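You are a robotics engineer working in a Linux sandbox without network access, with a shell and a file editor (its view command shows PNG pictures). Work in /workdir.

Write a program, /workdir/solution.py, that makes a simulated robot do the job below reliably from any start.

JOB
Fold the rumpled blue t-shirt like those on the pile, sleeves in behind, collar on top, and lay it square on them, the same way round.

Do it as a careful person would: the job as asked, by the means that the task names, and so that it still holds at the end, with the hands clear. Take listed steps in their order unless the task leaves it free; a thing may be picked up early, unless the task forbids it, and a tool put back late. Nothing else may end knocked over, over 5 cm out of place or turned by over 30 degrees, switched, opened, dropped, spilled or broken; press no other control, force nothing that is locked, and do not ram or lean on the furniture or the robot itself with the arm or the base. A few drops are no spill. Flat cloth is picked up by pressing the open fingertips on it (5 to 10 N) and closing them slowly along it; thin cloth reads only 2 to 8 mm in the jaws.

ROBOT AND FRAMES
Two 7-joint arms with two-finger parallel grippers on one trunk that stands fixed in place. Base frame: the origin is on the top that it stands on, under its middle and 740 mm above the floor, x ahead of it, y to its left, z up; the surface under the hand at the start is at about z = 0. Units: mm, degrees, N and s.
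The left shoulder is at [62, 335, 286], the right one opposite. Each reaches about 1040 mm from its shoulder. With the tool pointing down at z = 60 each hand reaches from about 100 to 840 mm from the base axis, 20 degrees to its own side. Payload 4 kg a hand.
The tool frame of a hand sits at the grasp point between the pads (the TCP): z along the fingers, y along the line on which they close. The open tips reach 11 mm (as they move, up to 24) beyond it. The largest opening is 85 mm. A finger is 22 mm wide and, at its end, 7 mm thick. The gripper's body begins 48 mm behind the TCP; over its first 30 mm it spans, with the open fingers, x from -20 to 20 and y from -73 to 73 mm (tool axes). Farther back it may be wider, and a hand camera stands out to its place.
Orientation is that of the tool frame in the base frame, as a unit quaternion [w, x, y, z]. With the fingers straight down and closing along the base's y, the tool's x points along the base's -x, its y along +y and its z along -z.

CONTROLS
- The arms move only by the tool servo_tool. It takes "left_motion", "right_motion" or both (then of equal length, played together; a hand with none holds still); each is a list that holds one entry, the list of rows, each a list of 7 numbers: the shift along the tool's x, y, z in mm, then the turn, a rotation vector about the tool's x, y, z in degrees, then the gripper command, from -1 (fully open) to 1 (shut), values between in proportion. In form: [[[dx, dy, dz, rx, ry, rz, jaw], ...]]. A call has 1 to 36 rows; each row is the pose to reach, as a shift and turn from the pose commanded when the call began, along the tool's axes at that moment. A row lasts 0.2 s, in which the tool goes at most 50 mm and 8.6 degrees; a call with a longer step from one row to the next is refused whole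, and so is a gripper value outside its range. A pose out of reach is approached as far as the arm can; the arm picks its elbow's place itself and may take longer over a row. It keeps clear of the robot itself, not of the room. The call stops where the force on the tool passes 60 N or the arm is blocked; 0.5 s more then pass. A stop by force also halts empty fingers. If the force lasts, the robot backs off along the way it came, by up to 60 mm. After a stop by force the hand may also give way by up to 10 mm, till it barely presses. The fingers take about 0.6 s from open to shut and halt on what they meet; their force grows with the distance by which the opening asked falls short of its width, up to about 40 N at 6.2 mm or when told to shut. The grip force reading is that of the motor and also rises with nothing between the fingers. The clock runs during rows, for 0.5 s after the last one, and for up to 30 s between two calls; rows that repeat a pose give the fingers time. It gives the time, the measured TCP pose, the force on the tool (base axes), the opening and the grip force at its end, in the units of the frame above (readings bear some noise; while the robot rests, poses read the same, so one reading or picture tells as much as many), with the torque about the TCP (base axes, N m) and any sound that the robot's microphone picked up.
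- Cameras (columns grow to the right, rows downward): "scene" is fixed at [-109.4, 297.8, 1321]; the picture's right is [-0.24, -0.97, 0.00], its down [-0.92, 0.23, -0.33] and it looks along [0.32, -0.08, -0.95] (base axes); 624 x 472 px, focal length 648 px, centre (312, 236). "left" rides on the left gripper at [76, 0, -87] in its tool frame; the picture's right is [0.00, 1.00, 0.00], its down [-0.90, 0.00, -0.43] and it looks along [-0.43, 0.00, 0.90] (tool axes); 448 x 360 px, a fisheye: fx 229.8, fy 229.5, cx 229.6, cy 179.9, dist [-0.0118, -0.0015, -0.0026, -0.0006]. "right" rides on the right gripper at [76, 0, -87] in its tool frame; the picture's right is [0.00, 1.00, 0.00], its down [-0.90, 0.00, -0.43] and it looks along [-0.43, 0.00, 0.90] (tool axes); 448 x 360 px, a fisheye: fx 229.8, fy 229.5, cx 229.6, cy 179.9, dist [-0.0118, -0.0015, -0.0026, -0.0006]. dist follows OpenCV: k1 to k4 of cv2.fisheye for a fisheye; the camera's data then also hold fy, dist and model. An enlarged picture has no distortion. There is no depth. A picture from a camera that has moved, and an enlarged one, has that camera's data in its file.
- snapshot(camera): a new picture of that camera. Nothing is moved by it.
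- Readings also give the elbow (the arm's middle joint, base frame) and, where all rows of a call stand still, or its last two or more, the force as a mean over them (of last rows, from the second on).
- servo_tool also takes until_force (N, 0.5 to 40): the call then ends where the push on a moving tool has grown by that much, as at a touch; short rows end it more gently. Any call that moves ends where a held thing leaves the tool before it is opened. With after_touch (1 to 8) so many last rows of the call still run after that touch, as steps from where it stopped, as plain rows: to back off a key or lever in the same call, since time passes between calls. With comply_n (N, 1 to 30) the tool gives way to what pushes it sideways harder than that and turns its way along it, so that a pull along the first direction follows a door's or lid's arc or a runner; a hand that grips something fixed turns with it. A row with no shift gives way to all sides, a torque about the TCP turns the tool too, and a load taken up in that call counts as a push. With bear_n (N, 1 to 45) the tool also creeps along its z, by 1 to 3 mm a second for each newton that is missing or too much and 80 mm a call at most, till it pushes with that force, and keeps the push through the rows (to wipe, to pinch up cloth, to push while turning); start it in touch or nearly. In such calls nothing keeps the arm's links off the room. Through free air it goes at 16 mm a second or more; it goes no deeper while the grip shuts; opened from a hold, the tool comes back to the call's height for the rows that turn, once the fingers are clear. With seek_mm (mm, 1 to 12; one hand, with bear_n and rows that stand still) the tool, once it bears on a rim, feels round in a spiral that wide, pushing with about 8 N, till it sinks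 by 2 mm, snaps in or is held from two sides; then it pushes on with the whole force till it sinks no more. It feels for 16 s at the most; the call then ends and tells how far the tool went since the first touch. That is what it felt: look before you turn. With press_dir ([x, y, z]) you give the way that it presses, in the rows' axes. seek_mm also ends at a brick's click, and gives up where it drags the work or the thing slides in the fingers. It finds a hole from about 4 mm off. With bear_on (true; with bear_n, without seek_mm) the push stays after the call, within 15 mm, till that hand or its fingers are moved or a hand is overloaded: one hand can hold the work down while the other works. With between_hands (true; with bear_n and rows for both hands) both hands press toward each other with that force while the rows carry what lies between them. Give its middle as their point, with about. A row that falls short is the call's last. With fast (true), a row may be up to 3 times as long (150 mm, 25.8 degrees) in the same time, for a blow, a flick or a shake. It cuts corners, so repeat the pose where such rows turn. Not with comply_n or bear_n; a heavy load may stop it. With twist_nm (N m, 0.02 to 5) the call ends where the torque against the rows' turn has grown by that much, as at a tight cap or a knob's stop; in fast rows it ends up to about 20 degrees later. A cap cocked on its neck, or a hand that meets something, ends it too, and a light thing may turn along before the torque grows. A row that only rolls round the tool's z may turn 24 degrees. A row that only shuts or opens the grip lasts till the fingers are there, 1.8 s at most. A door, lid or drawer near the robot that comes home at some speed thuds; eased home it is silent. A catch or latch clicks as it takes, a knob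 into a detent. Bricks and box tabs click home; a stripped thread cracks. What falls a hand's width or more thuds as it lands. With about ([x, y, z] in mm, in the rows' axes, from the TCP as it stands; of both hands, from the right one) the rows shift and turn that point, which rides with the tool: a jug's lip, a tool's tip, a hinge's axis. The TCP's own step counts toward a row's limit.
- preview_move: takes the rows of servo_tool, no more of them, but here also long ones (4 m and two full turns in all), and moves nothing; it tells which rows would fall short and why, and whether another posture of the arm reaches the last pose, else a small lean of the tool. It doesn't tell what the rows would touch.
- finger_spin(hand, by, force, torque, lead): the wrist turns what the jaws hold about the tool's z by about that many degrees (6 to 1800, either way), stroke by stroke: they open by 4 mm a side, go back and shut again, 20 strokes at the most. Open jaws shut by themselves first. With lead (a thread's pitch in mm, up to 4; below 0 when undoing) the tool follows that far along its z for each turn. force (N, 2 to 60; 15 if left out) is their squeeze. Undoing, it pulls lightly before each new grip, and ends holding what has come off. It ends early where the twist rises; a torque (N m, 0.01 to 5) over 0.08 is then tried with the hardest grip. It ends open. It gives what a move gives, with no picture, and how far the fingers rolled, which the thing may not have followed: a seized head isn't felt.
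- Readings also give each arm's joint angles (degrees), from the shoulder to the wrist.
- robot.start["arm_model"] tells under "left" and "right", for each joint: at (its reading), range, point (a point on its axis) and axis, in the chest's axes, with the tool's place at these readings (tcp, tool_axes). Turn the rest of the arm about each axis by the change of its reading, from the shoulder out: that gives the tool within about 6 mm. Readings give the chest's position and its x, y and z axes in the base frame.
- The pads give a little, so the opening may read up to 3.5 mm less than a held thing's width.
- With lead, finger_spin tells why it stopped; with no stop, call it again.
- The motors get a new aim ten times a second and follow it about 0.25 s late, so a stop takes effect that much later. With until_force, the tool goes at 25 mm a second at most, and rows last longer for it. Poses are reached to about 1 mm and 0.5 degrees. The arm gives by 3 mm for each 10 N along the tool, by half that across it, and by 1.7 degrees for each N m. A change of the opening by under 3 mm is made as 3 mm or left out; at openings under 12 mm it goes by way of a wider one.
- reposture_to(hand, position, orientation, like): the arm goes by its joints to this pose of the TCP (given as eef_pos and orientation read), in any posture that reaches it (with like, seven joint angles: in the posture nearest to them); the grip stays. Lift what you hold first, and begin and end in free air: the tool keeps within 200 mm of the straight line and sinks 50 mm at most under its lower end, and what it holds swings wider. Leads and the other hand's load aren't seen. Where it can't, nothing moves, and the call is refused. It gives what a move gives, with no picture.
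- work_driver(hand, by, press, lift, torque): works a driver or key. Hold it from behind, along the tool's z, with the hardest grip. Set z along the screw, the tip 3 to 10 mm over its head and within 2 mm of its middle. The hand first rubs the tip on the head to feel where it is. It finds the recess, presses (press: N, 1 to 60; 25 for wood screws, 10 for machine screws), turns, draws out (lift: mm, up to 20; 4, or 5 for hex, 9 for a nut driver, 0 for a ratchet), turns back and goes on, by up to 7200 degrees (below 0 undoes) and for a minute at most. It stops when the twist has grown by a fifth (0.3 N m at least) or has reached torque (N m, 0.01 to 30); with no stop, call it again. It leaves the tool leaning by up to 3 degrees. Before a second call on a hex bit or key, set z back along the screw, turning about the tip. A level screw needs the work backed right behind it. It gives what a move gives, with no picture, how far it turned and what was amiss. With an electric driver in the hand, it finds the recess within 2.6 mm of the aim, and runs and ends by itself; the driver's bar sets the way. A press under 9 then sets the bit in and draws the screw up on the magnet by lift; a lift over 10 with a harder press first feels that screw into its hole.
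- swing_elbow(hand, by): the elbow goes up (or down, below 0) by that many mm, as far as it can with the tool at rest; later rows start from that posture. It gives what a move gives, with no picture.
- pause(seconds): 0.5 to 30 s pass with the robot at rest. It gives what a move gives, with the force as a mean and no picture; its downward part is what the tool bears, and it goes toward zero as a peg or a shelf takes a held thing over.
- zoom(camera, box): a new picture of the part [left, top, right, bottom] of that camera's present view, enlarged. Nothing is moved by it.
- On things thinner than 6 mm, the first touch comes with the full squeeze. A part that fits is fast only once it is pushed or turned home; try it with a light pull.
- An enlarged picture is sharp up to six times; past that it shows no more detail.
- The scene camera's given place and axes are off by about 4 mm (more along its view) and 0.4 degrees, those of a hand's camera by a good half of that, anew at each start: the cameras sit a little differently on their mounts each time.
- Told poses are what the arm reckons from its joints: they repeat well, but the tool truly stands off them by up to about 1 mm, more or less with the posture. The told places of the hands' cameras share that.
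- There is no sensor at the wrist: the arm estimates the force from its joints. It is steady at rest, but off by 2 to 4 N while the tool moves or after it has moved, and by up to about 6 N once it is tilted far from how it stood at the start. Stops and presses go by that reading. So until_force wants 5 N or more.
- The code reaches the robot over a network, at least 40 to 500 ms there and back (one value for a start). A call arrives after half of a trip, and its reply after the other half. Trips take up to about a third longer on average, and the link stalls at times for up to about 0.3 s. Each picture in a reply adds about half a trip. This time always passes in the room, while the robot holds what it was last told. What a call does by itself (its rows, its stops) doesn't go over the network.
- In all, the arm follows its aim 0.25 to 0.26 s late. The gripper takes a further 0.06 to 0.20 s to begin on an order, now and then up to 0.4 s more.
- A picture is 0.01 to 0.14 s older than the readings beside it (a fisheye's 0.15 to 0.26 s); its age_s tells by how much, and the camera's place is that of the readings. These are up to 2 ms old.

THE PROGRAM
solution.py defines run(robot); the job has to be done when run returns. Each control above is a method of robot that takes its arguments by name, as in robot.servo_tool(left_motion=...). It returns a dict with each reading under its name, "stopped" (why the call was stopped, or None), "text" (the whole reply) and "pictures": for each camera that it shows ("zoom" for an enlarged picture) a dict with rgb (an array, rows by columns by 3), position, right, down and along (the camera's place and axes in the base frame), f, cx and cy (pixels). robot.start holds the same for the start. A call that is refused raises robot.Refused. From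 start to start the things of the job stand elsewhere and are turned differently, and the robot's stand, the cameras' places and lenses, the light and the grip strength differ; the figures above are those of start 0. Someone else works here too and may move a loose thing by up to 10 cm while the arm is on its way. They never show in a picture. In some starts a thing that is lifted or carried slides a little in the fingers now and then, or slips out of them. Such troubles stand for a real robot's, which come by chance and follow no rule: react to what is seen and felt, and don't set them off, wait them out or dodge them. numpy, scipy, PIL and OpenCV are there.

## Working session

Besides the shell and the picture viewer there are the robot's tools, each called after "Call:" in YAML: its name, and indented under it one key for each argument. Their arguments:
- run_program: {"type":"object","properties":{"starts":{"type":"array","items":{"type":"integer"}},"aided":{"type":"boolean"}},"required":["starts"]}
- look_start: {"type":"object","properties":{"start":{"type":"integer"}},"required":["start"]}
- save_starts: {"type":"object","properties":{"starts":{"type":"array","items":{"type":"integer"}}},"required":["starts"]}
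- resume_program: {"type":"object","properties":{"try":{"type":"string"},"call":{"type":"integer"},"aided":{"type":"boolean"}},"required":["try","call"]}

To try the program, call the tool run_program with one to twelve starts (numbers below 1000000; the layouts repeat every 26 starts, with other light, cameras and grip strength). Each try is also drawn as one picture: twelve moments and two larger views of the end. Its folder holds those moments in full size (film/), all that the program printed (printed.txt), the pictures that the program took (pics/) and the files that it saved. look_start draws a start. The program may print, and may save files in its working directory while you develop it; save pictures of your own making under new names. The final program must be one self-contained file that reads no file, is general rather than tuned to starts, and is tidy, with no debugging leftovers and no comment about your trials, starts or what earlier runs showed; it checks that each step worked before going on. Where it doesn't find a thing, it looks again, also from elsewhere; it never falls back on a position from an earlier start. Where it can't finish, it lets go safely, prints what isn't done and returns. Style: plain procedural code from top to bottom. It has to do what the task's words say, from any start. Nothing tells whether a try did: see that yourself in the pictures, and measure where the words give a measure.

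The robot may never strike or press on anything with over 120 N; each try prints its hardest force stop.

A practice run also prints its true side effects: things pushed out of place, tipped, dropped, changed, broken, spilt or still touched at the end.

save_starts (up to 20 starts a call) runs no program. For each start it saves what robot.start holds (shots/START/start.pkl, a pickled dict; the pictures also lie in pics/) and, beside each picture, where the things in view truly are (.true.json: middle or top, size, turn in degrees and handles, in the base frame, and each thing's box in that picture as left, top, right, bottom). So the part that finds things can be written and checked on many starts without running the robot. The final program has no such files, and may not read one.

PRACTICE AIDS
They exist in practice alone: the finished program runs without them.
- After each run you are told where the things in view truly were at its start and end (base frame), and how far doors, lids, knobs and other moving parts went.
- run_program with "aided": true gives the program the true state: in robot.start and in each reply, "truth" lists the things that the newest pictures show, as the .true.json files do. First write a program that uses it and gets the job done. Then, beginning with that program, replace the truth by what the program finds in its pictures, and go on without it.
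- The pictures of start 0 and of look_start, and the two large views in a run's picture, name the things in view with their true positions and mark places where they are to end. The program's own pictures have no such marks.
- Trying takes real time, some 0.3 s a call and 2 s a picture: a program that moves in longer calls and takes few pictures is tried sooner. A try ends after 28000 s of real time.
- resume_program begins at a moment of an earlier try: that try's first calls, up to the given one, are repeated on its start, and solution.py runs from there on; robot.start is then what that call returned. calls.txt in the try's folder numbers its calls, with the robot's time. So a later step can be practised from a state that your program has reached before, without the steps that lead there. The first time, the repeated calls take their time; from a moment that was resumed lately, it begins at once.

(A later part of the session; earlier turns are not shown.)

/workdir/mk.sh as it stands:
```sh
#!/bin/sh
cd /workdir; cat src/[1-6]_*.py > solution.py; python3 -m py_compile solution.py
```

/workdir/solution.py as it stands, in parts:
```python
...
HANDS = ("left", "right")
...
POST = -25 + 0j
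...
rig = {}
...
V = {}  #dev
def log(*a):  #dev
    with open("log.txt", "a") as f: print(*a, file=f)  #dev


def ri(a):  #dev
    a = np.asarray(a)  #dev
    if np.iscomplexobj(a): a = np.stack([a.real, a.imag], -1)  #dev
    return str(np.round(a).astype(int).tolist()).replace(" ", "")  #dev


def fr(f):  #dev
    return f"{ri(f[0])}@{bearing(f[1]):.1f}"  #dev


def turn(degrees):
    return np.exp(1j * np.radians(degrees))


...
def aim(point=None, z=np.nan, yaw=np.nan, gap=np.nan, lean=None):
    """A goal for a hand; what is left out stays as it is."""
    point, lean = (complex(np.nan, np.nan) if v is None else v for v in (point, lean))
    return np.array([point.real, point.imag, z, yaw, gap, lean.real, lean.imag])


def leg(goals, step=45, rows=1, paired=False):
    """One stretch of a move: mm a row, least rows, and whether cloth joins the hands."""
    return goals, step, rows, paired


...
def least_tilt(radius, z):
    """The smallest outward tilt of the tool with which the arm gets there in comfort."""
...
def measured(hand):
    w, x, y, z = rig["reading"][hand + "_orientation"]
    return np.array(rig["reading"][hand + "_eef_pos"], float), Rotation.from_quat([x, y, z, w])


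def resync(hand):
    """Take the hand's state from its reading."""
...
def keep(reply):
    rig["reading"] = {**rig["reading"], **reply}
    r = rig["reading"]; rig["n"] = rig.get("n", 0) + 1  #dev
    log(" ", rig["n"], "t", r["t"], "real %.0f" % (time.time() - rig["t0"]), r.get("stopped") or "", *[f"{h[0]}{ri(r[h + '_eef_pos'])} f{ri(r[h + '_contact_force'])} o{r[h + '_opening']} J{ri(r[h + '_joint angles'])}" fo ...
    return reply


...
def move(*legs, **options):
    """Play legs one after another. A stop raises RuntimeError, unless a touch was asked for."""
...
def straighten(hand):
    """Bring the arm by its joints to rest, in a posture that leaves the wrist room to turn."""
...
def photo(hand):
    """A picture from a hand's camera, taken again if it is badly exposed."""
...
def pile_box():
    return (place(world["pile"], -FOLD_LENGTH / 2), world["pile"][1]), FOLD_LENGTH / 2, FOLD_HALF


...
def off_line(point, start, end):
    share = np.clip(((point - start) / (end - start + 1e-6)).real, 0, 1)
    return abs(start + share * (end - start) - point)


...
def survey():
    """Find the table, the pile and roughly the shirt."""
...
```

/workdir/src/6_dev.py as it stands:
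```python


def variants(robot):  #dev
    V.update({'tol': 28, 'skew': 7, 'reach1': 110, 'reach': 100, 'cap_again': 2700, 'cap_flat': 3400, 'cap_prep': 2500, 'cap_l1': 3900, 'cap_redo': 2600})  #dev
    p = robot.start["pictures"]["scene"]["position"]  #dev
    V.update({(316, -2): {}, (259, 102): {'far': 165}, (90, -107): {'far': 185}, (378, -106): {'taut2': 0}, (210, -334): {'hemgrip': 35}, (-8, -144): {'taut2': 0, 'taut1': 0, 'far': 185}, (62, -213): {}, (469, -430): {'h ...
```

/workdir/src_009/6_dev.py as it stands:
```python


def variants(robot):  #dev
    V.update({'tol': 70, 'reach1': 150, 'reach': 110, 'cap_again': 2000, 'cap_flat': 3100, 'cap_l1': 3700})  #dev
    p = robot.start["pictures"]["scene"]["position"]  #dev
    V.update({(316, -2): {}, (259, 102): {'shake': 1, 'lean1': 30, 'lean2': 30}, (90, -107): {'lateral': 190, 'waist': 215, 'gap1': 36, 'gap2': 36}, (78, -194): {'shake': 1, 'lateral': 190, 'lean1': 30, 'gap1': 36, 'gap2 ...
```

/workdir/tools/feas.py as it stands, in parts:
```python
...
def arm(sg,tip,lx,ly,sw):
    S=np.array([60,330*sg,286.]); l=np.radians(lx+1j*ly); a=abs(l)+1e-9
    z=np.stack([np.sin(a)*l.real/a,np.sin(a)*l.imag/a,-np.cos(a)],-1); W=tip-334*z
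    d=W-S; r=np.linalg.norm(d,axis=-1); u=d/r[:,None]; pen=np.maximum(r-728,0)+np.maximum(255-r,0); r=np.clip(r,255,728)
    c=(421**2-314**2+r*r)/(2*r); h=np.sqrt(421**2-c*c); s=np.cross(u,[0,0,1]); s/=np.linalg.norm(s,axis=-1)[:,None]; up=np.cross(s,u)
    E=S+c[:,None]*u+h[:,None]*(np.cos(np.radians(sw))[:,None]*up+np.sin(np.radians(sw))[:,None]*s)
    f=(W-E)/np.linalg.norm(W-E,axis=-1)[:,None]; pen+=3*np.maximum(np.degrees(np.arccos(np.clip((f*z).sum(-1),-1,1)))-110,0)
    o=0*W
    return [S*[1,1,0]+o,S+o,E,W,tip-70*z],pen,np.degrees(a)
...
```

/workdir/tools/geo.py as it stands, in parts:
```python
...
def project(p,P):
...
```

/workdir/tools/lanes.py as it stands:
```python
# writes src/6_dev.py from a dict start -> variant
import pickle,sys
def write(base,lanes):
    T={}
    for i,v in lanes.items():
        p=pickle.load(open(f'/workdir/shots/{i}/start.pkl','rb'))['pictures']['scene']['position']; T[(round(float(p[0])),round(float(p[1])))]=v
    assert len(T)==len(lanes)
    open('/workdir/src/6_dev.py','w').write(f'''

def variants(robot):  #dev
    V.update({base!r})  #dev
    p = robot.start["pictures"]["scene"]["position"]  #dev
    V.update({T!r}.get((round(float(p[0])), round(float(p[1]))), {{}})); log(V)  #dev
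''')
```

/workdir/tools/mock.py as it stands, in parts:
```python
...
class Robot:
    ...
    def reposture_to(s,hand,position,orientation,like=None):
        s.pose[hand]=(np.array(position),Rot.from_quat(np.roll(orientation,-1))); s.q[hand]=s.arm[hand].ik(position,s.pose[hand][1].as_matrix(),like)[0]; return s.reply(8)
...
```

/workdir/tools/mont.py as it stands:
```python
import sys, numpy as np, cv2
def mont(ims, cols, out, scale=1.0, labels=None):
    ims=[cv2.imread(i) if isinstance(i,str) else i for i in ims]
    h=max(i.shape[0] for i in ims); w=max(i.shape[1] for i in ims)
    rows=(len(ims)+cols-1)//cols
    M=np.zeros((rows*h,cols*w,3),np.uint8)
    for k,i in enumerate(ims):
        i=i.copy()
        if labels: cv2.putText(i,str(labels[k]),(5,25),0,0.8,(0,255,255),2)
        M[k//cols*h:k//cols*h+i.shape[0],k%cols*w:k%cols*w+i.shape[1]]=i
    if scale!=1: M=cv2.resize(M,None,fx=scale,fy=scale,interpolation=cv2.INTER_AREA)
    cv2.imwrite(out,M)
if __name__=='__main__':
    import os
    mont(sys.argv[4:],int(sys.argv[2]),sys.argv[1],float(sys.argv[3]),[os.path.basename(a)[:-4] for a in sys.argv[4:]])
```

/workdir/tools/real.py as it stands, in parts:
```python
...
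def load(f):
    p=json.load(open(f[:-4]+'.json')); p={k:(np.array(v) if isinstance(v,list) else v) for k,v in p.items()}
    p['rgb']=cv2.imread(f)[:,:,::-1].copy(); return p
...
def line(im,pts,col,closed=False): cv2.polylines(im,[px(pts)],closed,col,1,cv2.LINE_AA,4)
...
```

```bash
cd /workdir && sed -i 's/l=np.radians(lx+1j\*ly)/l=(lx+1j*ly)*np.pi\/180/' tools/feas.py && time python3 tools/feas.py 0 9 24 5 15 | tr -d ','
```

```text
0 S1 farhand@collar near=front
     [-300 -397  336] [-456 -205  336] [-9 -8 0 97 10 0 0] [41 42 0 86 3 -29 0]
     [ -68 -209   64] [-223  -17   64] [40 46 0 29 1 0 0] [43 42 0 25 1 -6 0]
0 S1 farhand@collar near=back
     [ -28 -176  336] [-184   15  336] [41 40 0 23 0 0 0] [40 45 0 24 0 0 -1]
     [-261 -365   64] [-416 -173   64] [12 12 0 83 0 0 0] [41 41 0 49 0 -25 -1]
0 S1 farhand@bottom near=front
     [-456 -205  336] [-300 -397  336] [218 225 0 85 0 0 0] [240 190 0 49 1 27 0]
     [-223  -17   64] [ -68 -209   64] [27 27 0 71 11 0 0] [40 42 0 52 19 -16 1]
0 S1 farhand@bottom near=back
     [-184   15  336] [ -28 -176  336] [22 22 0 70 51 0 0] [40 41 0 51 38 -32 0]
     [-416 -173   64] [-261 -365   64] [221 221 0 76 0 0 0] [241 185 0 38 1 32 0]
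0 S2 by collar
     [-256  -15  340] [-411 -140  340] [22 106 0 90 0 0 0] [41 51 0 71 0 -18 0]
     [ -83 -228   70] [-239 -353   70] [42 44 0 34 0 0 0] [41 44 0 27 1 -5 0]
0 S2 by bottom
     [ -27 -298  400] [-182 -423  400] [40 40 0 31 21 0 0] [41 41 0 29 22 -1 -1]
     [-241  -33   70] [-396 -159   70] [28 111 0 76 0 0 0] [42 76 0 53 0 -18 0]
9 S1 farhand@collar near=front
     [-319 -407  336] [-508 -248  336] [-11 -11 0 70 51 0 0] [41 40 0 90 1 -31 0]
     [-127 -178   64] [-316  -19   64] [41 56 0 41 0 0 0] [41 72 0 37 1 -4 1]
9 S1 farhand@collar near=back
     [ -94 -139  336] [-283   20  336] [40 45 0 33 1 0 0] [42 46 0 34 3 0 0]
     [-286 -368   64] [-475 -209   64] [2 3 0 84 0 0 0] [41 47 0 50 1 -30 0]
9 S1 farhand@bottom near=front
     [-508 -248  336] [-319 -407  336] [212 221 0 87 0 0 0] [240 186 0 56 1 35 0]
     [-316  -19   64] [-127 -178   64] [210 216 0 33 85 0 0] [37 92 0 0 62 1 65]
9 S1 farhand@bottom near=back
     [-283   20  336] [ -94 -139  336] [0 22 0 91 0 0 0] [41 41 0 104 1 -18 0]
     [-475 -209   64] [-286 -368   64] [218 219 0 79 0 0 0] [240 181 0 45 1 35 -1]
9 S2 by collar
     [-348  -23  340] [-477 -177  340] [240 150 0 52 7 0 0] [240 125 0 26 4 15 -3]
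     [-138 -200   70] [-267 -353   70] [40 50 0 44 1 0 0] [40 65 0 38 0 -4 0]
9 S2 by bottom
     [ -69 -257  400] [-198 -411  400] [41 40 0 34 2 0 0] [40 41 0 30 1 -4 -1]
     [-330  -39   70] [-458 -192   70] [240 154 0 57 5 0 0] [241 120 0 18 2 24 -2]
24 S1 farhand@collar near=front
     [-392  199  336] [-272  415  336] [214 229 0 0 88 0 0] [240 199 0 0 47 1 -25]
     [-131   54   64] [-11 270  64] [39 39 0 28 52 0 0] [41 45 0 28 36 -1 12]
24 S1 farhand@collar near=back
     [-86  29 336] [ 34 245 336] [7 7 0 11 38 0 0] [15 18 0 4 29 1 32]
     [-348  174   64] [-228  390   64] [215 226 0 0 81 0 0] [241 192 0 1 36 0 -35]
24 S1 farhand@bottom near=front
     [-272  415  336] [-392  199  336] [-2 -2 0 3 98 0 0] [41 41 0 2 76 0 35]
     [-11 270  64] [-131   54   64] [36 35 0 1 63 0 0] [35 35 0 1 63 0 0]
24 S1 farhand@bottom near=back
     [ 34 245 336] [-86  29 336] [40 40 0 44 36 0 0] [40 40 0 40 34 5 -1]
     [-228  390   64] [-348  174   64] [15 15 0 0 81 0 0] [40 40 0 0 47 1 25]
24 S2 by collar
     [-21 301 340] [-196  398  340] [40 40 0 43 35 0 0] [40 41 0 39 31 1 9]
     [-154   61   70] [-329  158   70] [40 69 0 0 53 0 0] [41 62 0 2 42 0 9]
24 S2 by bottom
     [-198  -18  400] [-373   79  400] [21 52 0 0 71 0 0] [40 41 0 4 60 9 25]
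     [-33 280  70] [-208  377   70] [36 35 0 0 69 0 0] [42 40 0 1 25 0 53]
5 S1 farhand@collar near=front
     [ 243 -794  336] [  -4 -794  336] [116 116 110 87 11 0 0] [152 152 127 85 8 -63 0]
     [ 243 -495   64] [  -4 -495   64] [96 72 29 20 5 0 0] [97 75 29 19 7 1 -1]
5 S1 farhand@collar near=back
     [ 243 -444  336] [  -4 -444  336] [149 64 21 34 1 0 0] [140 69 27 30 5 0 -1]
     [ 243 -743   64] [  -4 -743   64] [80 27 53 71 0 0 0] [81 29 54 70 3 0 0]
5 S1 farhand@bottom near=front
     [  -4 -794  336] [ 243 -794  336] [0 0 70 84 67 0 0] [26 26 84 76 77 -34 -34]
     [  -4 -495   64] [ 243 -495   64] [105 26 0 58 6 0 0] [41 40 0 37 1 -52 0]
5 S1 farhand@bottom near=back
     [  -4 -444  336] [ 243 -444  336] [40 40 0 30 85 0 0] [41 40 0 30 9 -3 -60]
     [  -4 -743   64] [ 243 -743   64] [-15 -14 40 76 0 0 0] [-7 -8 43 79 3 -20 -1]
5 S2 by collar
     [ -26 -519  340] [ -26 -719  340] [95 41 1 64 39 0 0] [94 42 1 64 40 0 0]
     [ 248 -519   70] [ 248 -719   70] [109 79 33 22 1 0 0] [115 91 33 23 1 0 0]
5 S2 by bottom
     [ 338 -519  400] [ 338 -719  400] [161 143 101 37 1 0 0] [150 133 89 36 2 0 2]
     [  -2 -519   70] [  -2 -719   70] [108 37 0 64 0 0 0] [41 41 0 42 1 -49 0]
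15 S1 farhand@collar near=front
     [ 345 -778  336] [  98 -791  336] [126 128 94 92 1 0 0] [135 136 95 88 1 -18 1]
     [ 329 -480   64] [  83 -493   64] [122 122 30 18 11 0 0] [118 110 29 20 9 -1 0]
15 S1 farhand@collar near=back
     [ 327 -429  336] [  80 -442  336] [89 94 48 21 2 0 0] [85 104 40 22 1 0 -1]
     [ 342 -727   64] [  96 -740   64] [105 78 59 71 0 0 0] [100 69 60 70 1 1 0]
15 S1 farhand@bottom near=front
     [  98 -791  336] [ 345 -778  336] [87 59 111 85 79 0 0] [95 89 118 74 32 -27 87]
     [  83 -493   64] [ 329 -480   64] [98 42 1 35 0 0 0] [97 42 1 35 1 0 0]
15 S1 farhand@bottom near=back
     [  80 -442  336] [ 327 -429  336] [91 28 0 34 27 0 0] [74 40 0 29 88 0 77]
     [  96 -740   64] [ 342 -727   64] [76 20 58 76 1 0 0] [94 23 54 75 1 -35 0]
15 S2 by collar
     [  62 -518  340] [  72 -717  340] [122 40 0 61 6 0 0] [114 40 0 57 11 1 0]
     [ 336 -503   70] [ 346 -703   70] [120 83 31 22 0 0 0] [124 91 29 22 1 1 -1]
15 S2 by bottom
     [ 426 -499  400] [ 436 -698  400] [174 145 104 35 1 0 0] [167 138 96 35 2 0 0]
     [  86 -516   70] [  96 -716   70] [87 47 3 34 0 0 0] [89 48 0 34 1 -1 0]
real	0m22.653s
user	0m22.539s
sys	0m0.067s
```

```bash
cd /workdir && cp solution.py exp/sol_011.py && cp -r src src_011 && cat > exp/e12.py <<'E'


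def total(hand, tip, z, lean, yaw):
    out = tip - rig["base"][hand]
    return aim(tip, z, yaw, 20, lean - least_tilt(np.array([abs(out)]), np.array([z]))[0] * out / abs(out))


def swivel(hand):
    p, R = measured(hand); S = np.array([rig["base"][hand].real, rig["base"][hand].imag, 286]); W = p - R.apply([0, 0, 310]); E = np.array(rig["reading"][hand + "_elbow"])
    u = (W - S) / np.linalg.norm(W - S); s = np.cross(u, [0, 0, 1]); s /= np.linalg.norm(s); up = np.cross(s, u)
    m = min(off_line(POST, complex(*a[:2]), complex(*b[:2])) for a, b in ((S, E), (E, W)))
    return f"sw {np.degrees(np.arctan2((E - S) @ s, (E - S) @ up)):.0f} mast {m:.0f} E{ri(E)} W{ri(W)}"


def go(goals, step=45):
    try:
        move(leg(goals, step))
    except RuntimeError as e:
        log("STOP", e)
    log("     ", *[swivel(h) for h in goals], [l[:300] for l in rig["reading"]["text"].split("\n")[:2]] if V.get("text") else "")


def job():
    k = V["k"]
    if k == "survey":
        survey(); log("PILE", fr(pile_box()[0])); return
    for hand in HANDS: straighten(hand)
    go({"right": aim(rig["base"]["right"] + 450 * turn(-90), 400, -90, 20, 0j)})
    go({"left": total("left", 250 - 150j, 450, 0j, -70)})
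    if k == "swing":
        for by in (-40, -40, 40, -80):
            keep(rig["robot"].swing_elbow(hand="left", by=by)); resync("left"); log("   swing", by, swivel("left"), rig["reading"]["text"][:200])
    if k in ("like", "like2"):
        p, R = measured("left"); x, y, z, w = R.as_quat().tolist(); q = list(rig["reading"]["left_joint angles"]); sg = 1 if k == "like" else -1
        q[0] -= 40 * sg; q[2] += 45 * sg
        keep(rig["robot"].reposture_to(hand="left", position=p.tolist(), orientation=[w, x, y, z], like=q)); resync("left"); log("   like", swivel("left"))
    v = -turn(39)
    for tip, z, a in ((100 - 170j, 450, 0), (-50 - 200j, 450, 30), (-130 - 260j, 450, 55), (-200 - 315j, 430, 70), (-250 - 355j, 380, 80), (-300 - 397j, 336, 86), (-180 - 300j, 200, 55), (-68 - 209j, 120, 28)):
        go({"left": total("left", tip, z, a * v * V.get("f", 1), -51)})
    photo("scene")
    go({"left": total("left", 100 - 170j, 300, 0j, -51)})
E
cat > /tmp/mk12.py <<'E'
import sys; sys.path.insert(0,'/workdir/tools')
import lanes,os
lanes.write({}, {3:{'k':'survey'},21:{'k':'survey'},0:{'k':'plain','text':1},9:{'k':'swing'},14:{'k':'like'},24:{'k':'like2'},4:{'k':'plain','f':0.6,'text':1}})
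os.system('cd /workdir; ./mk.sh; cat exp/e12.py >> solution.py; python3 -m py_compile solution.py')
E
python3 /tmp/mk12.py
```

```text
(no output)
```

Call:
run_program:
  starts: [3,21,0,9,14,24,4]

```text
start 3: the program ran to its end; ended at 29 s after 16 calls; force stops 0; side effects: none; picture: runs/012_start3/film.png
truly, at the start (base frame, mm): blue t-shirt middle [169.0, 120.0, 45.0], its own corners (two of the hem, then the upper outer ends) [[158.0, 124.0, 55.0], [166.0, 34.0, 2.0], [151.0, 100.0, 1.0], [293.0, 100.0, 1.0]], the middle of its top edge [206.0, 109.0, 4.0], 13% lying open
truly, at the end (base frame, mm): blue t-shirt middle [169.0, 120.0, 45.0], its own corners (two of the hem, then the upper outer ends) [[158.0, 124.0, 55.0], [166.0, 34.0, 2.0], [151.0, 100.0, 1.0], [293.0, 100.0, 1.0]], the middle of its top edge [206.0, 109.0, 4.0], 13% lying open

start 21: the program ran to its end; ended at 30 s after 16 calls; force stops 0; side effects: none; picture: runs/012_start21/film.png
truly, at the start (base frame, mm): blue t-shirt middle [257.0, -150.0, 45.0], its own corners (two of the hem, then the upper outer ends) [[265.0, -140.0, 55.0], [178.0, -116.0, 2.0], [246.0, -126.0, 1.0], [194.0, -258.0, 1.0]], the middle of its top edge [234.0, -181.0, 4.0], 13% lying open
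truly, at the end (base frame, mm): blue t-shirt middle [257.0, -150.0, 45.0], its own corners (two of the hem, then the upper outer ends) [[265.0, -140.0, 55.0], [178.0, -116.0, 2.0], [246.0, -126.0, 1.0], [194.0, -258.0, 1.0]], the middle of its top edge [234.0, -181.0, 4.0], 13% lying open

start 0: the program ran to its end; ended at 51 s after 15 calls; force stops 0; side effects: none; picture: runs/012_start0/film.png
truly, at the start (base frame, mm): blue t-shirt middle [232.0, 141.0, 45.0], its own corners (two of the hem, then the upper outer ends) [[221.0, 144.0, 55.0], [229.0, 54.0, 1.0], [214.0, 121.0, 1.0], [356.0, 121.0, 1.0]], the middle of its top edge [269.0, 130.0, 4.0], 13% lying open
truly, at the end (base frame, mm): blue t-shirt middle [232.0, 141.0, 45.0], its own corners (two of the hem, then the upper outer ends) [[221.0, 144.0, 55.0], [229.0, 54.0, 1.0], [214.0, 121.0, 1.0], [356.0, 121.0, 1.0]], the middle of its top edge [269.0, 130.0, 4.0], 13% lying open

start 9: the program ran to its end; ended at 55 s after 19 calls; force stops 0; side effects: none; picture: runs/012_start9/film.png
truly, at the start (base frame, mm): blue t-shirt middle [172.0, 158.0, 45.0], its own corners (two of the hem, then the upper outer ends) [[167.0, 169.0, 55.0], [108.0, 100.0, 2.0], [145.0, 157.0, 1.0], [245.0, 55.0, 1.0]], the middle of its top edge [190.0, 124.0, 4.0], 13% lying open
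truly, at the end (base frame, mm): blue t-shirt middle [172.0, 158.0, 45.0], its own corners (two of the hem, then the upper outer ends) [[167.0, 169.0, 55.0], [108.0, 100.0, 2.0], [145.0, 157.0, 1.0], [245.0, 55.0, 1.0]], the middle of its top edge [190.0, 124.0, 4.0], 13% lying open

start 14: the program ran to its end; ended at 47 s after 16 calls; force stops 0; side effects: none; picture: runs/012_start14/film.png
truly, at the start (base frame, mm): blue t-shirt middle [203.0, 139.0, 45.0], its own corners (two of the hem, then the upper outer ends) [[194.0, 147.0, 55.0], [168.0, 60.0, 2.0], [179.0, 128.0, 1.0], [311.0, 75.0, 1.0]], the middle of its top edge [234.0, 115.0, 4.0], 13% lying open
truly, at the end (base frame, mm): blue t-shirt middle [203.0, 139.0, 45.0], its own corners (two of the hem, then the upper outer ends) [[194.0, 147.0, 55.0], [168.0, 60.0, 2.0], [179.0, 128.0, 1.0], [311.0, 75.0, 1.0]], the middle of its top edge [234.0, 115.0, 4.0], 13% lying open

start 24: the program ran to its end; ended at 52 s after 16 calls; force stops 0; side effects: none; picture: runs/012_start24/film.png
truly, at the start (base frame, mm): blue t-shirt middle [271.0, -133.0, 45.0], its own corners (two of the hem, then the upper outer ends) [[282.0, -127.0, 55.0], [208.0, -74.0, 2.0], [268.0, -107.0, 1.0], [174.0, -214.0, 1.0]], the middle of its top edge [239.0, -154.0, 4.0], 13% lying open
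truly, at the end (base frame, mm): blue t-shirt middle [271.0, -133.0, 45.0], its own corners (two of the hem, then the upper outer ends) [[282.0, -127.0, 55.0], [208.0, -74.0, 2.0], [268.0, -107.0, 1.0], [174.0, -214.0, 1.0]], the middle of its top edge [239.0, -154.0, 4.0], 13% lying open; blank steel bracket middle [-163.0, -799.0, 168.0], turned -33.0 degrees; sanding stone middle [-269.0, -651.0, 177.0], turned -40.0 degrees; cardboard sheet middle [-270.0, -892.0, 162.0], turned -45.0 degrees

start 4: the program ran to its end; ended at 57 s after 16 calls; force stops 0; side effects: none; picture: runs/012_start4/film.png
truly, at the start (base frame, mm): blue t-shirt middle [402.0, -306.0, 45.0], its own corners (two of the hem, then the upper outer ends) [[414.0, -306.0, 55.0], [384.0, -221.0, 2.0], [415.0, -282.0, 1.0], [277.0, -317.0, 1.0]], the middle of its top edge [364.0, -304.0, 4.0], 13% lying open; folded blue t-shirt middle [377.0, 154.0, 29.0], turned 95.0 degrees; folded blue t-shirt middle [362.0, 145.0, 9.0], turned 92.0 degrees
truly, at the end (base frame, mm): blue t-shirt middle [402.0, -306.0, 45.0], its own corners (two of the hem, then the upper outer ends) [[414.0, -306.0, 55.0], [384.0, -221.0, 2.0], [415.0, -282.0, 1.0], [277.0, -317.0, 1.0]], the middle of its top edge [364.0, -304.0, 4.0], 13% lying open
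```

```bash
cd /workdir && grep -h PILE runs/012_start{3,21}/log.txt; for i in 0 9 14 24 4; do echo == $i; tail -n +6 runs/012_start$i/log.txt | sed -e 's/ r\[.*//' -e 's/real [0-9]*//' -e 's/ o[0-9.]* / /' | cut -c1-330 ; done
```

```text
PILE [-206,-155]@-53.1
PILE [-189,162]@-140.8
== 0
  4 t 24.8   l[250,-149,474] f[0,2,0] J[68,34,0,28,0,118,2]
      sw -4 mast 205 E[152,113,634] W[248,-148,783] ['t: 24.8', 'left_eef_pos: [249.5, -149.3, 473.5]']
  5 t 26.4   l[100,-169,475] f[1,2,1] J[86,31,2,33,-1,116,-34]
      sw -2 mast 112 E[80,114,646] W[99,-168,785] ['t: 26.4', 'left_eef_pos: [99.6, -169.2, 475.0]']
  6 t 34.6   l[23,848,472] f[-1,2,0] J[-81,27,14,42,5,105,146]
  7 t 38.3   l[-390,595,471] f[-1,2,2] J[-176,27,-65,59,45,95,175]
   OFF left [-349,787,1] 18.5 ['left hand out of reach, approached as far as the arm can: row 12 (row 12: joint 1, 7 at its end (1 is at the shoulder); short by 27.0 mm and 1.0 degrees)']
STOP the left arm fell short
      sw -38 mast 333 E[-126,336,664] W[-273,597,759] ['t: 38.3', 'left_eef_pos: [-389.5, 594.7, 471.4]']
  8 t 39.4   l[-392,592,471] f[0,2,0] J[-175,27,-65,59,45,96,176]
   OFF left [-277,840,8] 39.4 ['left hand out of reach, approached as far as the arm can: row 1 (row 1: joint 1, 7 at its end (1 is at the shoulder); short by 41.0 mm and 2.0 degrees)']
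STOP the left arm fell short
      sw -38 mast 333 E[-126,337,663] W[-275,597,759] ['t: 39.4', 'left_eef_pos: [-391.5, 592.2, 471.3]']
  9 t 40.4   l[-394,591,472] f[1,1,2] J[-175,27,-65,59,45,95,175]
   OFF left [-212,892,33] 53.4 ['left hand out of reach, approached as far as the arm can: row 1 (row 1: joint 1, 7 at its end (1 is at the shoulder); short by 40.0 mm and 2.0 degrees)']
STOP the left arm fell short
      sw -38 mast 333 E[-125,336,664] W[-275,596,758] ['t: 40.4', 'left_eef_pos: [-394.0, 591.0, 471.5]']
  10 t 41.5   l[-396,589,471] f[2,0,-1] J[-175,27,-64,59,46,96,176]
   OFF left [-165,929,87] 62.7 ['left hand out of reach, approached as far as the arm can: row 1 (row 1: joint 1, 7 at its end (1 is at the shoulder); short by 39.0 mm and 2.0 degrees)']
STOP the left arm fell short
      sw -38 mast 333 E[-127,337,663] W[-277,596,757] ['t: 41.5', 'left_eef_pos: [-396.4, 588.6, 470.9]']
  11 t 42.6   l[-400,586,471] f[-1,4,0] J[-175,27,-64,58,46,96,176]
   OFF left [-119,968,133] 68.1 ['left hand out of reach, approached as far as the arm can: row 1 (row 1: joint 1, 7 at its end (1 is at the shoulder); short by 38.0 mm and 2.0 degrees)']
STOP the left arm fell short
      sw -38 mast 334 E[-129,339,662] W[-280,598,757] ['t: 42.6', 'left_eef_pos: [-400.3, 586.5, 471.0]']
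  12 t 43.7   l[-403,583,469] f[-1,1,0] J[-175,28,-65,59,47,96,176]
   OFF left [-238,871,255] 37.7 ['left hand out of reach, approached as far as the arm can: row 1 (row 1: joint 1, 7 at its end (1 is at the shoulder); short by 39.0 mm and 2.0 degrees)']
STOP the left arm fell short
      sw -39 mast 333 E[-133,337,660] W[-283,597,754] ['t: 43.7', 'left_eef_pos: [-403.1, 583.3, 469.1]']
  13 t 44.8   l[-405,581,468] f[0,1,0] J[-175,28,-65,59,47,96,175]
   OFF left [-346,783,327] 15.0 ['left hand out of reach, approached as far as the arm can: row 1 (row 1: joint 1, 7 at its end (1 is at the shoulder); short by 40.0 mm and 2.0 degrees)']
STOP the left arm fell short
      sw -39 mast 333 E[-133,337,660] W[-284,596,753] ['t: 44.8', 'left_eef_pos: [-404.8, 581.4, 468.1]']
  14 snap scene
  15 t 50.6   l[296,799,416] f[1,1,0] J[-58,40,5,30,4,118,114]
   OFF left [-230,680,54] 5.2 ['left hand out of reach, approached as far as the arm can: row 19 (row 19: joint 6 at its end (1 is at the shoulder); short by 34.0 mm and 1.0 degrees)']
STOP the left arm fell short
      sw 0 mast 341 E[196,561,610] W[344,816,721] ['t: 50.6', 'left_eef_pos: [296.0, 798.6, 415.6]']
== 9
  4 t 24.1   l[257,-143,475] f[1,0,2] J[67,34,0,28,1,118,1]
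   OFF left [7,7,1] 1.4 ['left hand out of reach, approached as far as the arm can: row 17 (row 17: joint 6 at its end (1 is at the shoulder); short by 11.0 mm and 1.0 degrees)']
      sw -4 mast 210 E[155,117,636] W[255,-141,785] 
  5 t 25.1   l[258,-143,475] f[1,0,2] J[67,34,0,28,1,118,1]
   swing -40 sw -4 mast 211 E[155,118,636] W[256,-141,785] t: 25.1
left_eef_pos: [257.6, -142.7, 474.9]
left_orientation: [0.0, 0.826, -0.564, 0.004]
left_contact_force: [0.7, 0.4, 2.0]
left_moment: [0.08, 0.08, 0.07]
left_opening: 19.4
left_grasp_force: 0.0

  6 t 26.1   l[258,-143,475] f[1,0,2] J[67,34,0,28,1,118,1]
   swing -40 sw -4 mast 211 E[155,118,636] W[256,-141,785] t: 26.1
left_eef_pos: [257.6, -142.7, 474.8]
left_orientation: [0.0, 0.826, -0.564, 0.004]
left_contact_force: [0.8, 0.5, 1.9]
left_moment: [0.06, 0.09, 0.08]
left_opening: 19.4
left_grasp_force: 0.0

  7 t 27.1   l[258,-143,475] f[1,0,2] J[67,34,0,28,1,118,1]
   swing 40 sw -4 mast 211 E[155,118,636] W[256,-141,785] t: 27.1
left_eef_pos: [257.6, -142.7, 474.9]
left_orientation: [0.0, 0.826, -0.564, 0.004]
left_contact_force: [0.6, 0.5, 2.1]
left_moment: [0.06, 0.07, 0.08]
left_opening: 19.4
left_grasp_force: 0.1

  8 t 28.2   l[258,-143,475] f[1,0,2] J[67,34,0,28,1,118,1]
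   swing -80 sw -4 mast 211 E[155,118,636] W[255,-141,785] t: 28.2
left_eef_pos: [257.5, -142.7, 474.8]
left_orientation: [0.0, 0.826, -0.564, 0.004]
left_contact_force: [0.6, 0.5, 2.0]
left_moment: [0.07, 0.07, 0.08]
left_opening: 19.4
left_grasp_force: 0.1

  9 t 29.7   l[99,-170,474] f[0,1,-1] J[86,31,1,33,0,116,-34]
      sw -3 mast 113 E[81,113,646] W[98,-170,784] 
  10 t 38.4   l[29,849,470] f[-2,0,0] J[-79,27,16,42,4,105,146]
   OFF left [5,1,-3] 0.3 []
  11 t 42.7   l[-390,596,473] f[0,0,1] J[-175,27,-65,59,44,95,176]
   OFF left [-349,788,2] 18.6 ['left hand out of reach, approached as far as the arm can: row 12 (row 12: joint 1, 7 at its end (1 is at the shoulder); short by 27.0 mm and 1.0 degrees)']
STOP the left arm fell short
      sw -38 mast 333 E[-125,336,664] W[-273,597,760] 
  12 t 44.3   l[-393,594,473] f[-1,0,0] J[-175,27,-64,58,45,96,176]
   OFF left [-279,841,9] 39.4 ['left hand out of reach, approached as far as the arm can: row 1 (row 1: joint 1, 7 at its end (1 is at the shoulder); short by 41.0 mm and 2.0 degrees)']
STOP the left arm fell short
      sw -38 mast 333 E[-127,338,663] W[-276,598,760] 
  13 t 45.2   l[-395,592,473] f[-1,2,1] J[-175,27,-64,58,45,96,176]
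   OFF left [-212,893,34] 53.7 ['left hand out of reach, approached as far as the arm can: row 1 (row 1: joint 1, 7 at its end (1 is at the shoulder); short by 41.0 mm and 2.0 degrees)']
STOP the left arm fell short
      sw -38 mast 333 E[-127,337,663] W[-277,596,759] 
  14 t 46.2   l[-398,590,472] f[-1,1,-1] J[-175,28,-66,58,47,96,175]
   OFF left [-166,930,88] 62.8 ['left hand out of reach, approached as far as the arm can: row 1 (row 1: joint 1, 7 at its end (1 is at the shoulder); short by 38.0 mm and 2.0 degrees)']
STOP the left arm fell short
      sw -39 mast 333 E[-131,336,661] W[-278,597,758] 
  15 t 47.1   l[-402,587,472] f[-2,0,-1] J[-175,28,-66,58,47,96,176]
   OFF left [-121,969,134] 68.3 ['left hand out of reach, approached as far as the arm can: row 1 (row 1: joint 1, 7 at its end (1 is at the shoulder); short by 38.0 mm and 2.0 degrees)']
STOP the left arm fell short
      sw -39 mast 333 E[-133,337,660] W[-282,596,758] 
  16 t 48.0   l[-405,584,470] f[-1,2,0] J[-175,28,-65,58,48,97,176]
   OFF left [-240,871,257] 37.7 ['left hand out of reach, approached as far as the arm can: row 1 (row 1: joint 1, 7 at its end (1 is at the shoulder); short by 39.0 mm and 2.0 degrees)']
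STOP the left arm fell short
      sw -39 mast 333 E[-134,338,659] W[-284,597,755] 
  17 t 49.0   l[-406,582,470] f[-2,2,1] J[-175,28,-65,58,48,96,176]
   OFF left [-347,784,328] 15.4 ['left hand out of reach, approached as far as the arm can: row 1 (row 1: joint 1, 7 at its end (1 is at the shoulder); short by 40.0 mm and 2.0 degrees)']
STOP the left arm fell short
      sw -39 mast 332 E[-134,336,659] W[-286,595,755] 
  18 snap scene
  19 t 54.8   l[251,822,418] f[1,2,0] J[-63,40,6,29,4,118,120]
   OFF left [-289,672,54] 5.1 ['left hand out of reach, approached as far as the arm can: row 18 (row 18: joint 6 at its end (1 is at the shoulder); short by 19.0 mm and 1.0 degrees)']
STOP the left arm fell short
      sw 2 mast 341 E[177,572,610] W[300,838,724] 
== 14
  4 t 23.5   l[246,-149,473] f[1,2,1] J[69,34,3,28,-2,117,3]
      sw -2 mast 202 E[148,113,636] W[247,-147,783] 
  5 t 24.5   l[246,-149,472] f[1,1,0] J[70,34,7,29,-5,118,3]
   like sw 1 mast 198 E[144,111,636] W[248,-146,782]
  6 t 26.1   l[100,-169,474] f[2,0,2] J[88,31,8,33,-5,116,-32]
      sw 3 mast 107 E[72,113,646] W[99,-168,784] 
  7 t 33.9   l[22,848,474] f[2,1,2] J[-80,27,18,42,3,104,147]
  8 t 37.5   l[-389,595,472] f[2,1,3] J[-175,27,-65,59,44,95,175]
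   OFF left [-348,788,1] 18.6 ['left hand out of reach, approached as far as the arm can: row 12 (row 12: joint 1, 7 at its end (1 is at the shoulder); short by 29.0 mm and 1.0 degrees)']
STOP the left arm fell short
      sw -38 mast 333 E[-124,336,664] W[-272,596,759] 
  9 t 38.3   l[-391,593,472] f[1,1,1] J[-175,27,-64,59,45,96,175]
   OFF left [-276,840,8] 39.5 ['left hand out of reach, approached as far as the arm can: row 1 (row 1: joint 1, 7 at its end (1 is at the shoulder); short by 41.0 mm and 2.0 degrees)']
STOP the left arm fell short
      sw -38 mast 333 E[-125,337,664] W[-274,597,759] 
  10 t 39.1   l[-393,591,472] f[1,1,2] J[-175,27,-64,59,45,96,176]
   OFF left [-211,892,34] 53.8 ['left hand out of reach, approached as far as the arm can: row 1 (row 1: joint 1, 7 at its end (1 is at the shoulder); short by 40.0 mm and 2.0 degrees)']
STOP the left arm fell short
      sw -38 mast 333 E[-126,337,664] W[-276,596,759] 
  11 t 39.9   l[-396,590,472] f[2,1,2] J[-175,27,-64,59,45,96,176]
   OFF left [-164,930,88] 63.0 ['left hand out of reach, approached as far as the arm can: row 1 (row 1: joint 1, 7 at its end (1 is at the shoulder); short by 39.0 mm and 2.0 degrees)']
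STOP the left arm fell short
      sw -38 mast 333 E[-127,338,663] W[-278,596,758] 
  12 t 40.7   l[-399,587,472] f[2,1,1] J[-175,27,-64,59,46,95,176]
   OFF left [-118,969,134] 68.2 ['left hand out of reach, approached as far as the arm can: row 1 (row 1: joint 1, 7 at its end (1 is at the shoulder); short by 38.0 mm and 2.0 degrees)']
STOP the left arm fell short
      sw -37 mast 333 E[-126,337,663] W[-278,596,757] 
  13 t 41.5   l[-402,584,470] f[1,1,1] J[-175,28,-65,59,47,96,175]
   OFF left [-238,872,257] 37.7 ['left hand out of reach, approached as far as the arm can: row 1 (row 1: joint 1, 7 at its end (1 is at the shoulder); short by 39.0 mm and 2.0 degrees)']
STOP the left arm fell short
      sw -39 mast 333 E[-131,336,661] W[-280,597,755] 
  14 t 42.3   l[-405,582,469] f[1,2,2] J[-175,28,-65,58,47,96,176]
   OFF left [-346,784,328] 15.3 ['left hand out of reach, approached as far as the arm can: row 1 (row 1: joint 1, 7 at its end (1 is at the shoulder); short by 40.0 mm and 2.0 degrees)']
STOP the left arm fell short
      sw -39 mast 333 E[-134,337,659] W[-285,596,755] 
  15 snap scene
  16 t 47.4   l[316,789,415] f[0,1,1] J[-57,40,2,30,5,117,111]
   OFF left [-210,670,53] 4.9 ['left hand out of reach, approached as far as the arm can: row 19 (row 19: joint 6 at its end (1 is at the shoulder); short by 12.0 mm and 1.0 degrees)']
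STOP the left arm fell short
      sw -2 mast 341 E[201,558,610] W[363,804,721] 
== 24
  4 t 24.3   l[259,-144,473] f[1,-1,1] J[68,34,4,28,-2,117,2]
   OFF left [9,6,-1] 1.4 ['left hand out of reach, approached as far as the arm can: row 17 (row 17: joint 6 at its end (1 is at the shoulder); short by 10.0 mm and 1.0 degrees)']
      sw -1 mast 208 E[152,115,636] W[258,-141,783] 
  5 t 25.9   l[260,-144,473] f[2,-1,1] J[65,34,-9,28,6,117,-1]
   like sw -11 mast 220 E[166,120,635] W[258,-142,783]
  6 t 27.7   l[100,-170,474] f[0,-2,0] J[83,32,-7,32,4,116,-36]
      sw -8 mast 119 E[91,112,644] W[98,-170,784] 
  7 t 36.4   l[26,849,473] f[0,-2,-2] J[-84,27,5,41,10,105,143]
  8 t 39.9   l[-389,593,473] f[0,-1,-1] J[-175,27,-65,59,45,95,175]
   OFF left [-348,785,2] 18.1 ['left hand out of reach, approached as far as the arm can: row 12 (row 12: joint 1, 7 at its end (1 is at the shoulder); short by 24.0 mm and 0.0 degrees)']
STOP the left arm fell short
      sw -37 mast 333 E[-123,336,665] W[-271,597,760] 
  9 t 41.6   l[-391,591,473] f[1,-1,-1] J[-175,27,-65,59,45,96,176]
   OFF left [-277,839,10] 39.4 ['left hand out of reach, approached as far as the arm can: row 1 (row 1: joint 1, 7 at its end (1 is at the shoulder); short by 41.0 mm and 2.0 degrees)']
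STOP the left arm fell short
      sw -37 mast 333 E[-124,336,664] W[-274,596,760] 
  10 t 42.7   l[-394,590,473] f[2,0,-1] J[-175,27,-64,58,45,96,176]
   OFF left [-211,890,35] 53.2 ['left hand out of reach, approached as far as the arm can: row 1 (row 1: joint 1, 7 at its end (1 is at the shoulder); short by 40.0 mm and 2.0 degrees)']
STOP the left arm fell short
      sw -38 mast 333 E[-126,338,663] W[-276,597,760] 
  11 t 43.7   l[-396,588,473] f[1,-1,-1] J[-175,27,-64,59,45,96,176]
   OFF left [-165,928,89] 62.7 ['left hand out of reach, approached as far as the arm can: row 1 (row 1: joint 1, 7 at its end (1 is at the shoulder); short by 39.0 mm and 2.0 degrees)']
STOP the left arm fell short
      sw -37 mast 333 E[-125,336,664] W[-276,595,759] 
  12 t 44.6   l[-400,585,472] f[1,0,-1] J[-176,28,-66,58,47,96,176]
   OFF left [-119,967,135] 68.1 ['left hand out of reach, approached as far as the arm can: row 1 (row 1: joint 1, 7 at its end (1 is at the shoulder); short by 38.0 mm and 2.0 degrees)']
STOP the left arm fell short
      sw -39 mast 332 E[-131,336,661] W[-280,596,758] 
  13 t 45.6   l[-403,582,471] f[1,0,0] J[-175,28,-65,59,48,96,176]
   OFF left [-238,870,257] 37.4 ['left hand out of reach, approached as far as the arm can: row 1 (row 1: joint 1, 7 at its end (1 is at the shoulder); short by 39.0 mm and 2.0 degrees)']
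STOP the left arm fell short
      sw -39 mast 332 E[-131,336,661] W[-280,596,755] 
  14 t 46.6   l[-405,580,470] f[0,-1,-2] J[-175,28,-65,58,48,97,176]
   OFF left [-346,782,329] 14.6 ['left hand out of reach, approached as far as the arm can: row 1 (row 1: joint 1, 7 at its end (1 is at the shoulder); short by 40.0 mm and 2.0 degrees)']
STOP the left arm fell short
      sw -39 mast 334 E[-134,339,659] W[-285,598,755] 
  15 snap scene
  16 t 52.0   l[306,792,417] f[1,-4,1] J[-58,39,3,30,5,118,113]
   OFF left [-220,673,55] 5.1 ['left hand out of reach, approached as far as the arm can: row 19 (row 19: joint 6 at its end (1 is at the shoulder); short by 23.0 mm and 1.0 degrees)']
STOP the left arm fell short
      sw -1 mast 341 E[198,559,611] W[354,809,723] 
== 4
  4 t 24.4   l[251,-149,472] f[2,0,-2] J[68,34,-1,28,1,118,1]
      sw -5 mast 207 E[154,112,633] W[250,-149,781] ['t: 24.4', 'left_eef_pos: [251.0, -148.9, 471.5]']
  5 t 26.1   l[101,-170,474] f[2,1,0] J[86,32,1,32,0,116,-34]
      sw -3 mast 115 E[83,111,645] W[101,-171,784] ['t: 26.1', 'left_eef_pos: [101.0, -170.1, 473.8]']
  6 t 34.9   l[21,845,474] f[-1,0,-1] J[-82,23,17,49,0,98,148]
  7 t 38.5   l[-376,616,475] f[-3,1,0] J[-176,30,-68,54,40,98,175]
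   OFF left [-331,811,2] 16.9 ['left hand out of reach, approached as far as the arm can: row 11 (row 11: joint 1, 7 at its end (1 is at the shoulder); short by 12.0 mm and 0.0 degrees)']
STOP the left arm fell short
      sw -43 mast 332 E[-143,336,654] W[-292,587,772] ['t: 38.5', 'left_eef_pos: [-375.5, 616.1, 475.1]']
  8 t 40.2   l[-379,614,475] f[0,1,0] J[-175,30,-68,53,40,99,176]
   OFF left [-259,865,5] 27.6 ['left hand out of reach, approached as far as the arm can: row 1 (row 1: joint 1, 7 at its end (1 is at the shoulder); short by 40.0 mm and 1.0 degrees)']
STOP the left arm fell short
      sw -44 mast 333 E[-145,339,653] W[-296,587,773] ['t: 40.2', 'left_eef_pos: [-379.0, 613.7, 475.4]']
  9 t 41.3   l[-382,612,475] f[0,0,1] J[-175,31,-69,52,42,100,175]
   OFF left [-194,917,28] 35.6 ['left hand out of reach, approached as far as the arm can: row 1 (row 1: joint 1, 7 at its end (1 is at the shoulder); short by 40.0 mm and 1.0 degrees)']
STOP the left arm fell short
      sw -45 mast 333 E[-150,338,650] W[-299,586,773] ['t: 41.3', 'left_eef_pos: [-381.7, 611.7, 475.4]']
  10 t 42.3   l[-386,609,476] f[0,0,0] J[-175,31,-69,52,42,100,176]
   OFF left [-150,952,80] 40.7 ['left hand out of reach, approached as far as the arm can: row 1 (row 1: joint 1, 7 at its end (1 is at the shoulder); short by 40.0 mm and 1.0 degrees)']
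STOP the left arm fell short
      sw -46 mast 333 E[-152,339,649] W[-302,586,773] ['t: 42.3', 'left_eef_pos: [-385.7, 608.7, 475.7]']
  11 t 43.3   l[-389,608,476] f[1,0,-1] J[-175,32,-71,51,44,101,176]
   OFF left [-103,993,125] 44.1 ['left hand out of reach, approached as far as the arm can: row 1 (row 1: joint 1, 7 at its end (1 is at the shoulder); short by 41.0 mm and 2.0 degrees)']
STOP the left arm fell short
      sw -48 mast 333 E[-158,338,646] W[-305,585,774] ['t: 43.3', 'left_eef_pos: [-388.6, 607.7, 476.0]']
  12 t 44.3   l[-391,605,474] f[0,0,-1] J[-175,32,-71,51,45,102,176]
   OFF left [-222,896,254] 26.4 ['left hand out of reach, approached as far as the arm can: row 1 (row 1: joint 1, 7 at its end (1 is at the shoulder); short by 39.0 mm and 1.0 degrees)']
STOP the left arm fell short
      sw -48 mast 333 E[-160,339,645] W[-308,585,772] ['t: 44.3', 'left_eef_pos: [-391.4, 604.7, 474.3]']
  13 t 45.3   l[-395,602,474] f[-1,0,0] J[-175,33,-72,50,47,103,176]
   OFF left [-332,807,331] 14.2 ['left hand out of reach, approached as far as the arm can: row 1 (row 1: joint 1, 7 at its end (1 is at the shoulder); short by 41.0 mm and 1.0 degrees)']
STOP the left arm fell short
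      sw -50 mast 333 E[-166,339,641] W[-311,585,772] ['t: 45.3', 'left_eef_pos: [-394.6, 602.0, 474.0]']
  14 snap scene
  15 t 53.9   l[523,113,362] f[1,1,0] J[0,39,-57,56,31,100,5]
  16 t 57.0   l[100,-170,324] f[0,0,-1] J[58,36,-55,68,29,90,-56]
      sw -36 mast 170 E[196,130,630] W[99,-169,634] ['t: 57.0', 'left_eef_pos: [100.3, -169.6, 323.7]']
```

```bash
cd /workdir && python3 - <<'E'
import json,sys,cv2,numpy as np,pickle
sys.path.insert(0,'tools')
P=json.load(open('tools/piles.json')); P['3']=[[-206,-155],-143]; P['21']=[[-189,162],-231]; json.dump(P,open('tools/piles.json','w'))
from geo import project
from mont import mont
ims=[]
for i in (3,21,6,9,15,5,1,24):
    p=pickle.load(open(f'shots/{i}/start.pkl','rb'))['pictures']['scene']
    im=cv2.resize(p['rgb'][:,:,::-1],None,fx=3,fy=3,interpolation=cv2.INTER_CUBIC); im=np.clip(im*1.3,0,255).astype(np.uint8)
    q=lambda *a: tuple(int(v) for v in (project(p,np.array([a],float))[0]+.5)*3)
    for z in range(0,900,100): cv2.circle(im,q(-25,0,z),2,(0,255,255),-1)
    cv2.line(im,q(0,0,0),q(100,0,0),(0,0,255),1); cv2.line(im,q(0,0,0),q(0,100,0),(0,255,0),1)
    c=q(-25,0,120); ims.append(cv2.getRectSubPix(im,(480,480),c)); print(i,np.round(p['position']))
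mont(ims,4,'view/a.png',1,(3,21,6,9,15,5,1,24))
E
```

```text
3 [ 481.  145. 1080.]
21 [ 314. -208. 1034.]
6 [  62. -213. 1117.]
9 [ 579.  173. 1012.]
15 [  95.  -36. 1056.]
5 [-115. -352.  986.]
1 [ 316.   -2. 1069.]
24 [ 179.    7. 1078.]
```

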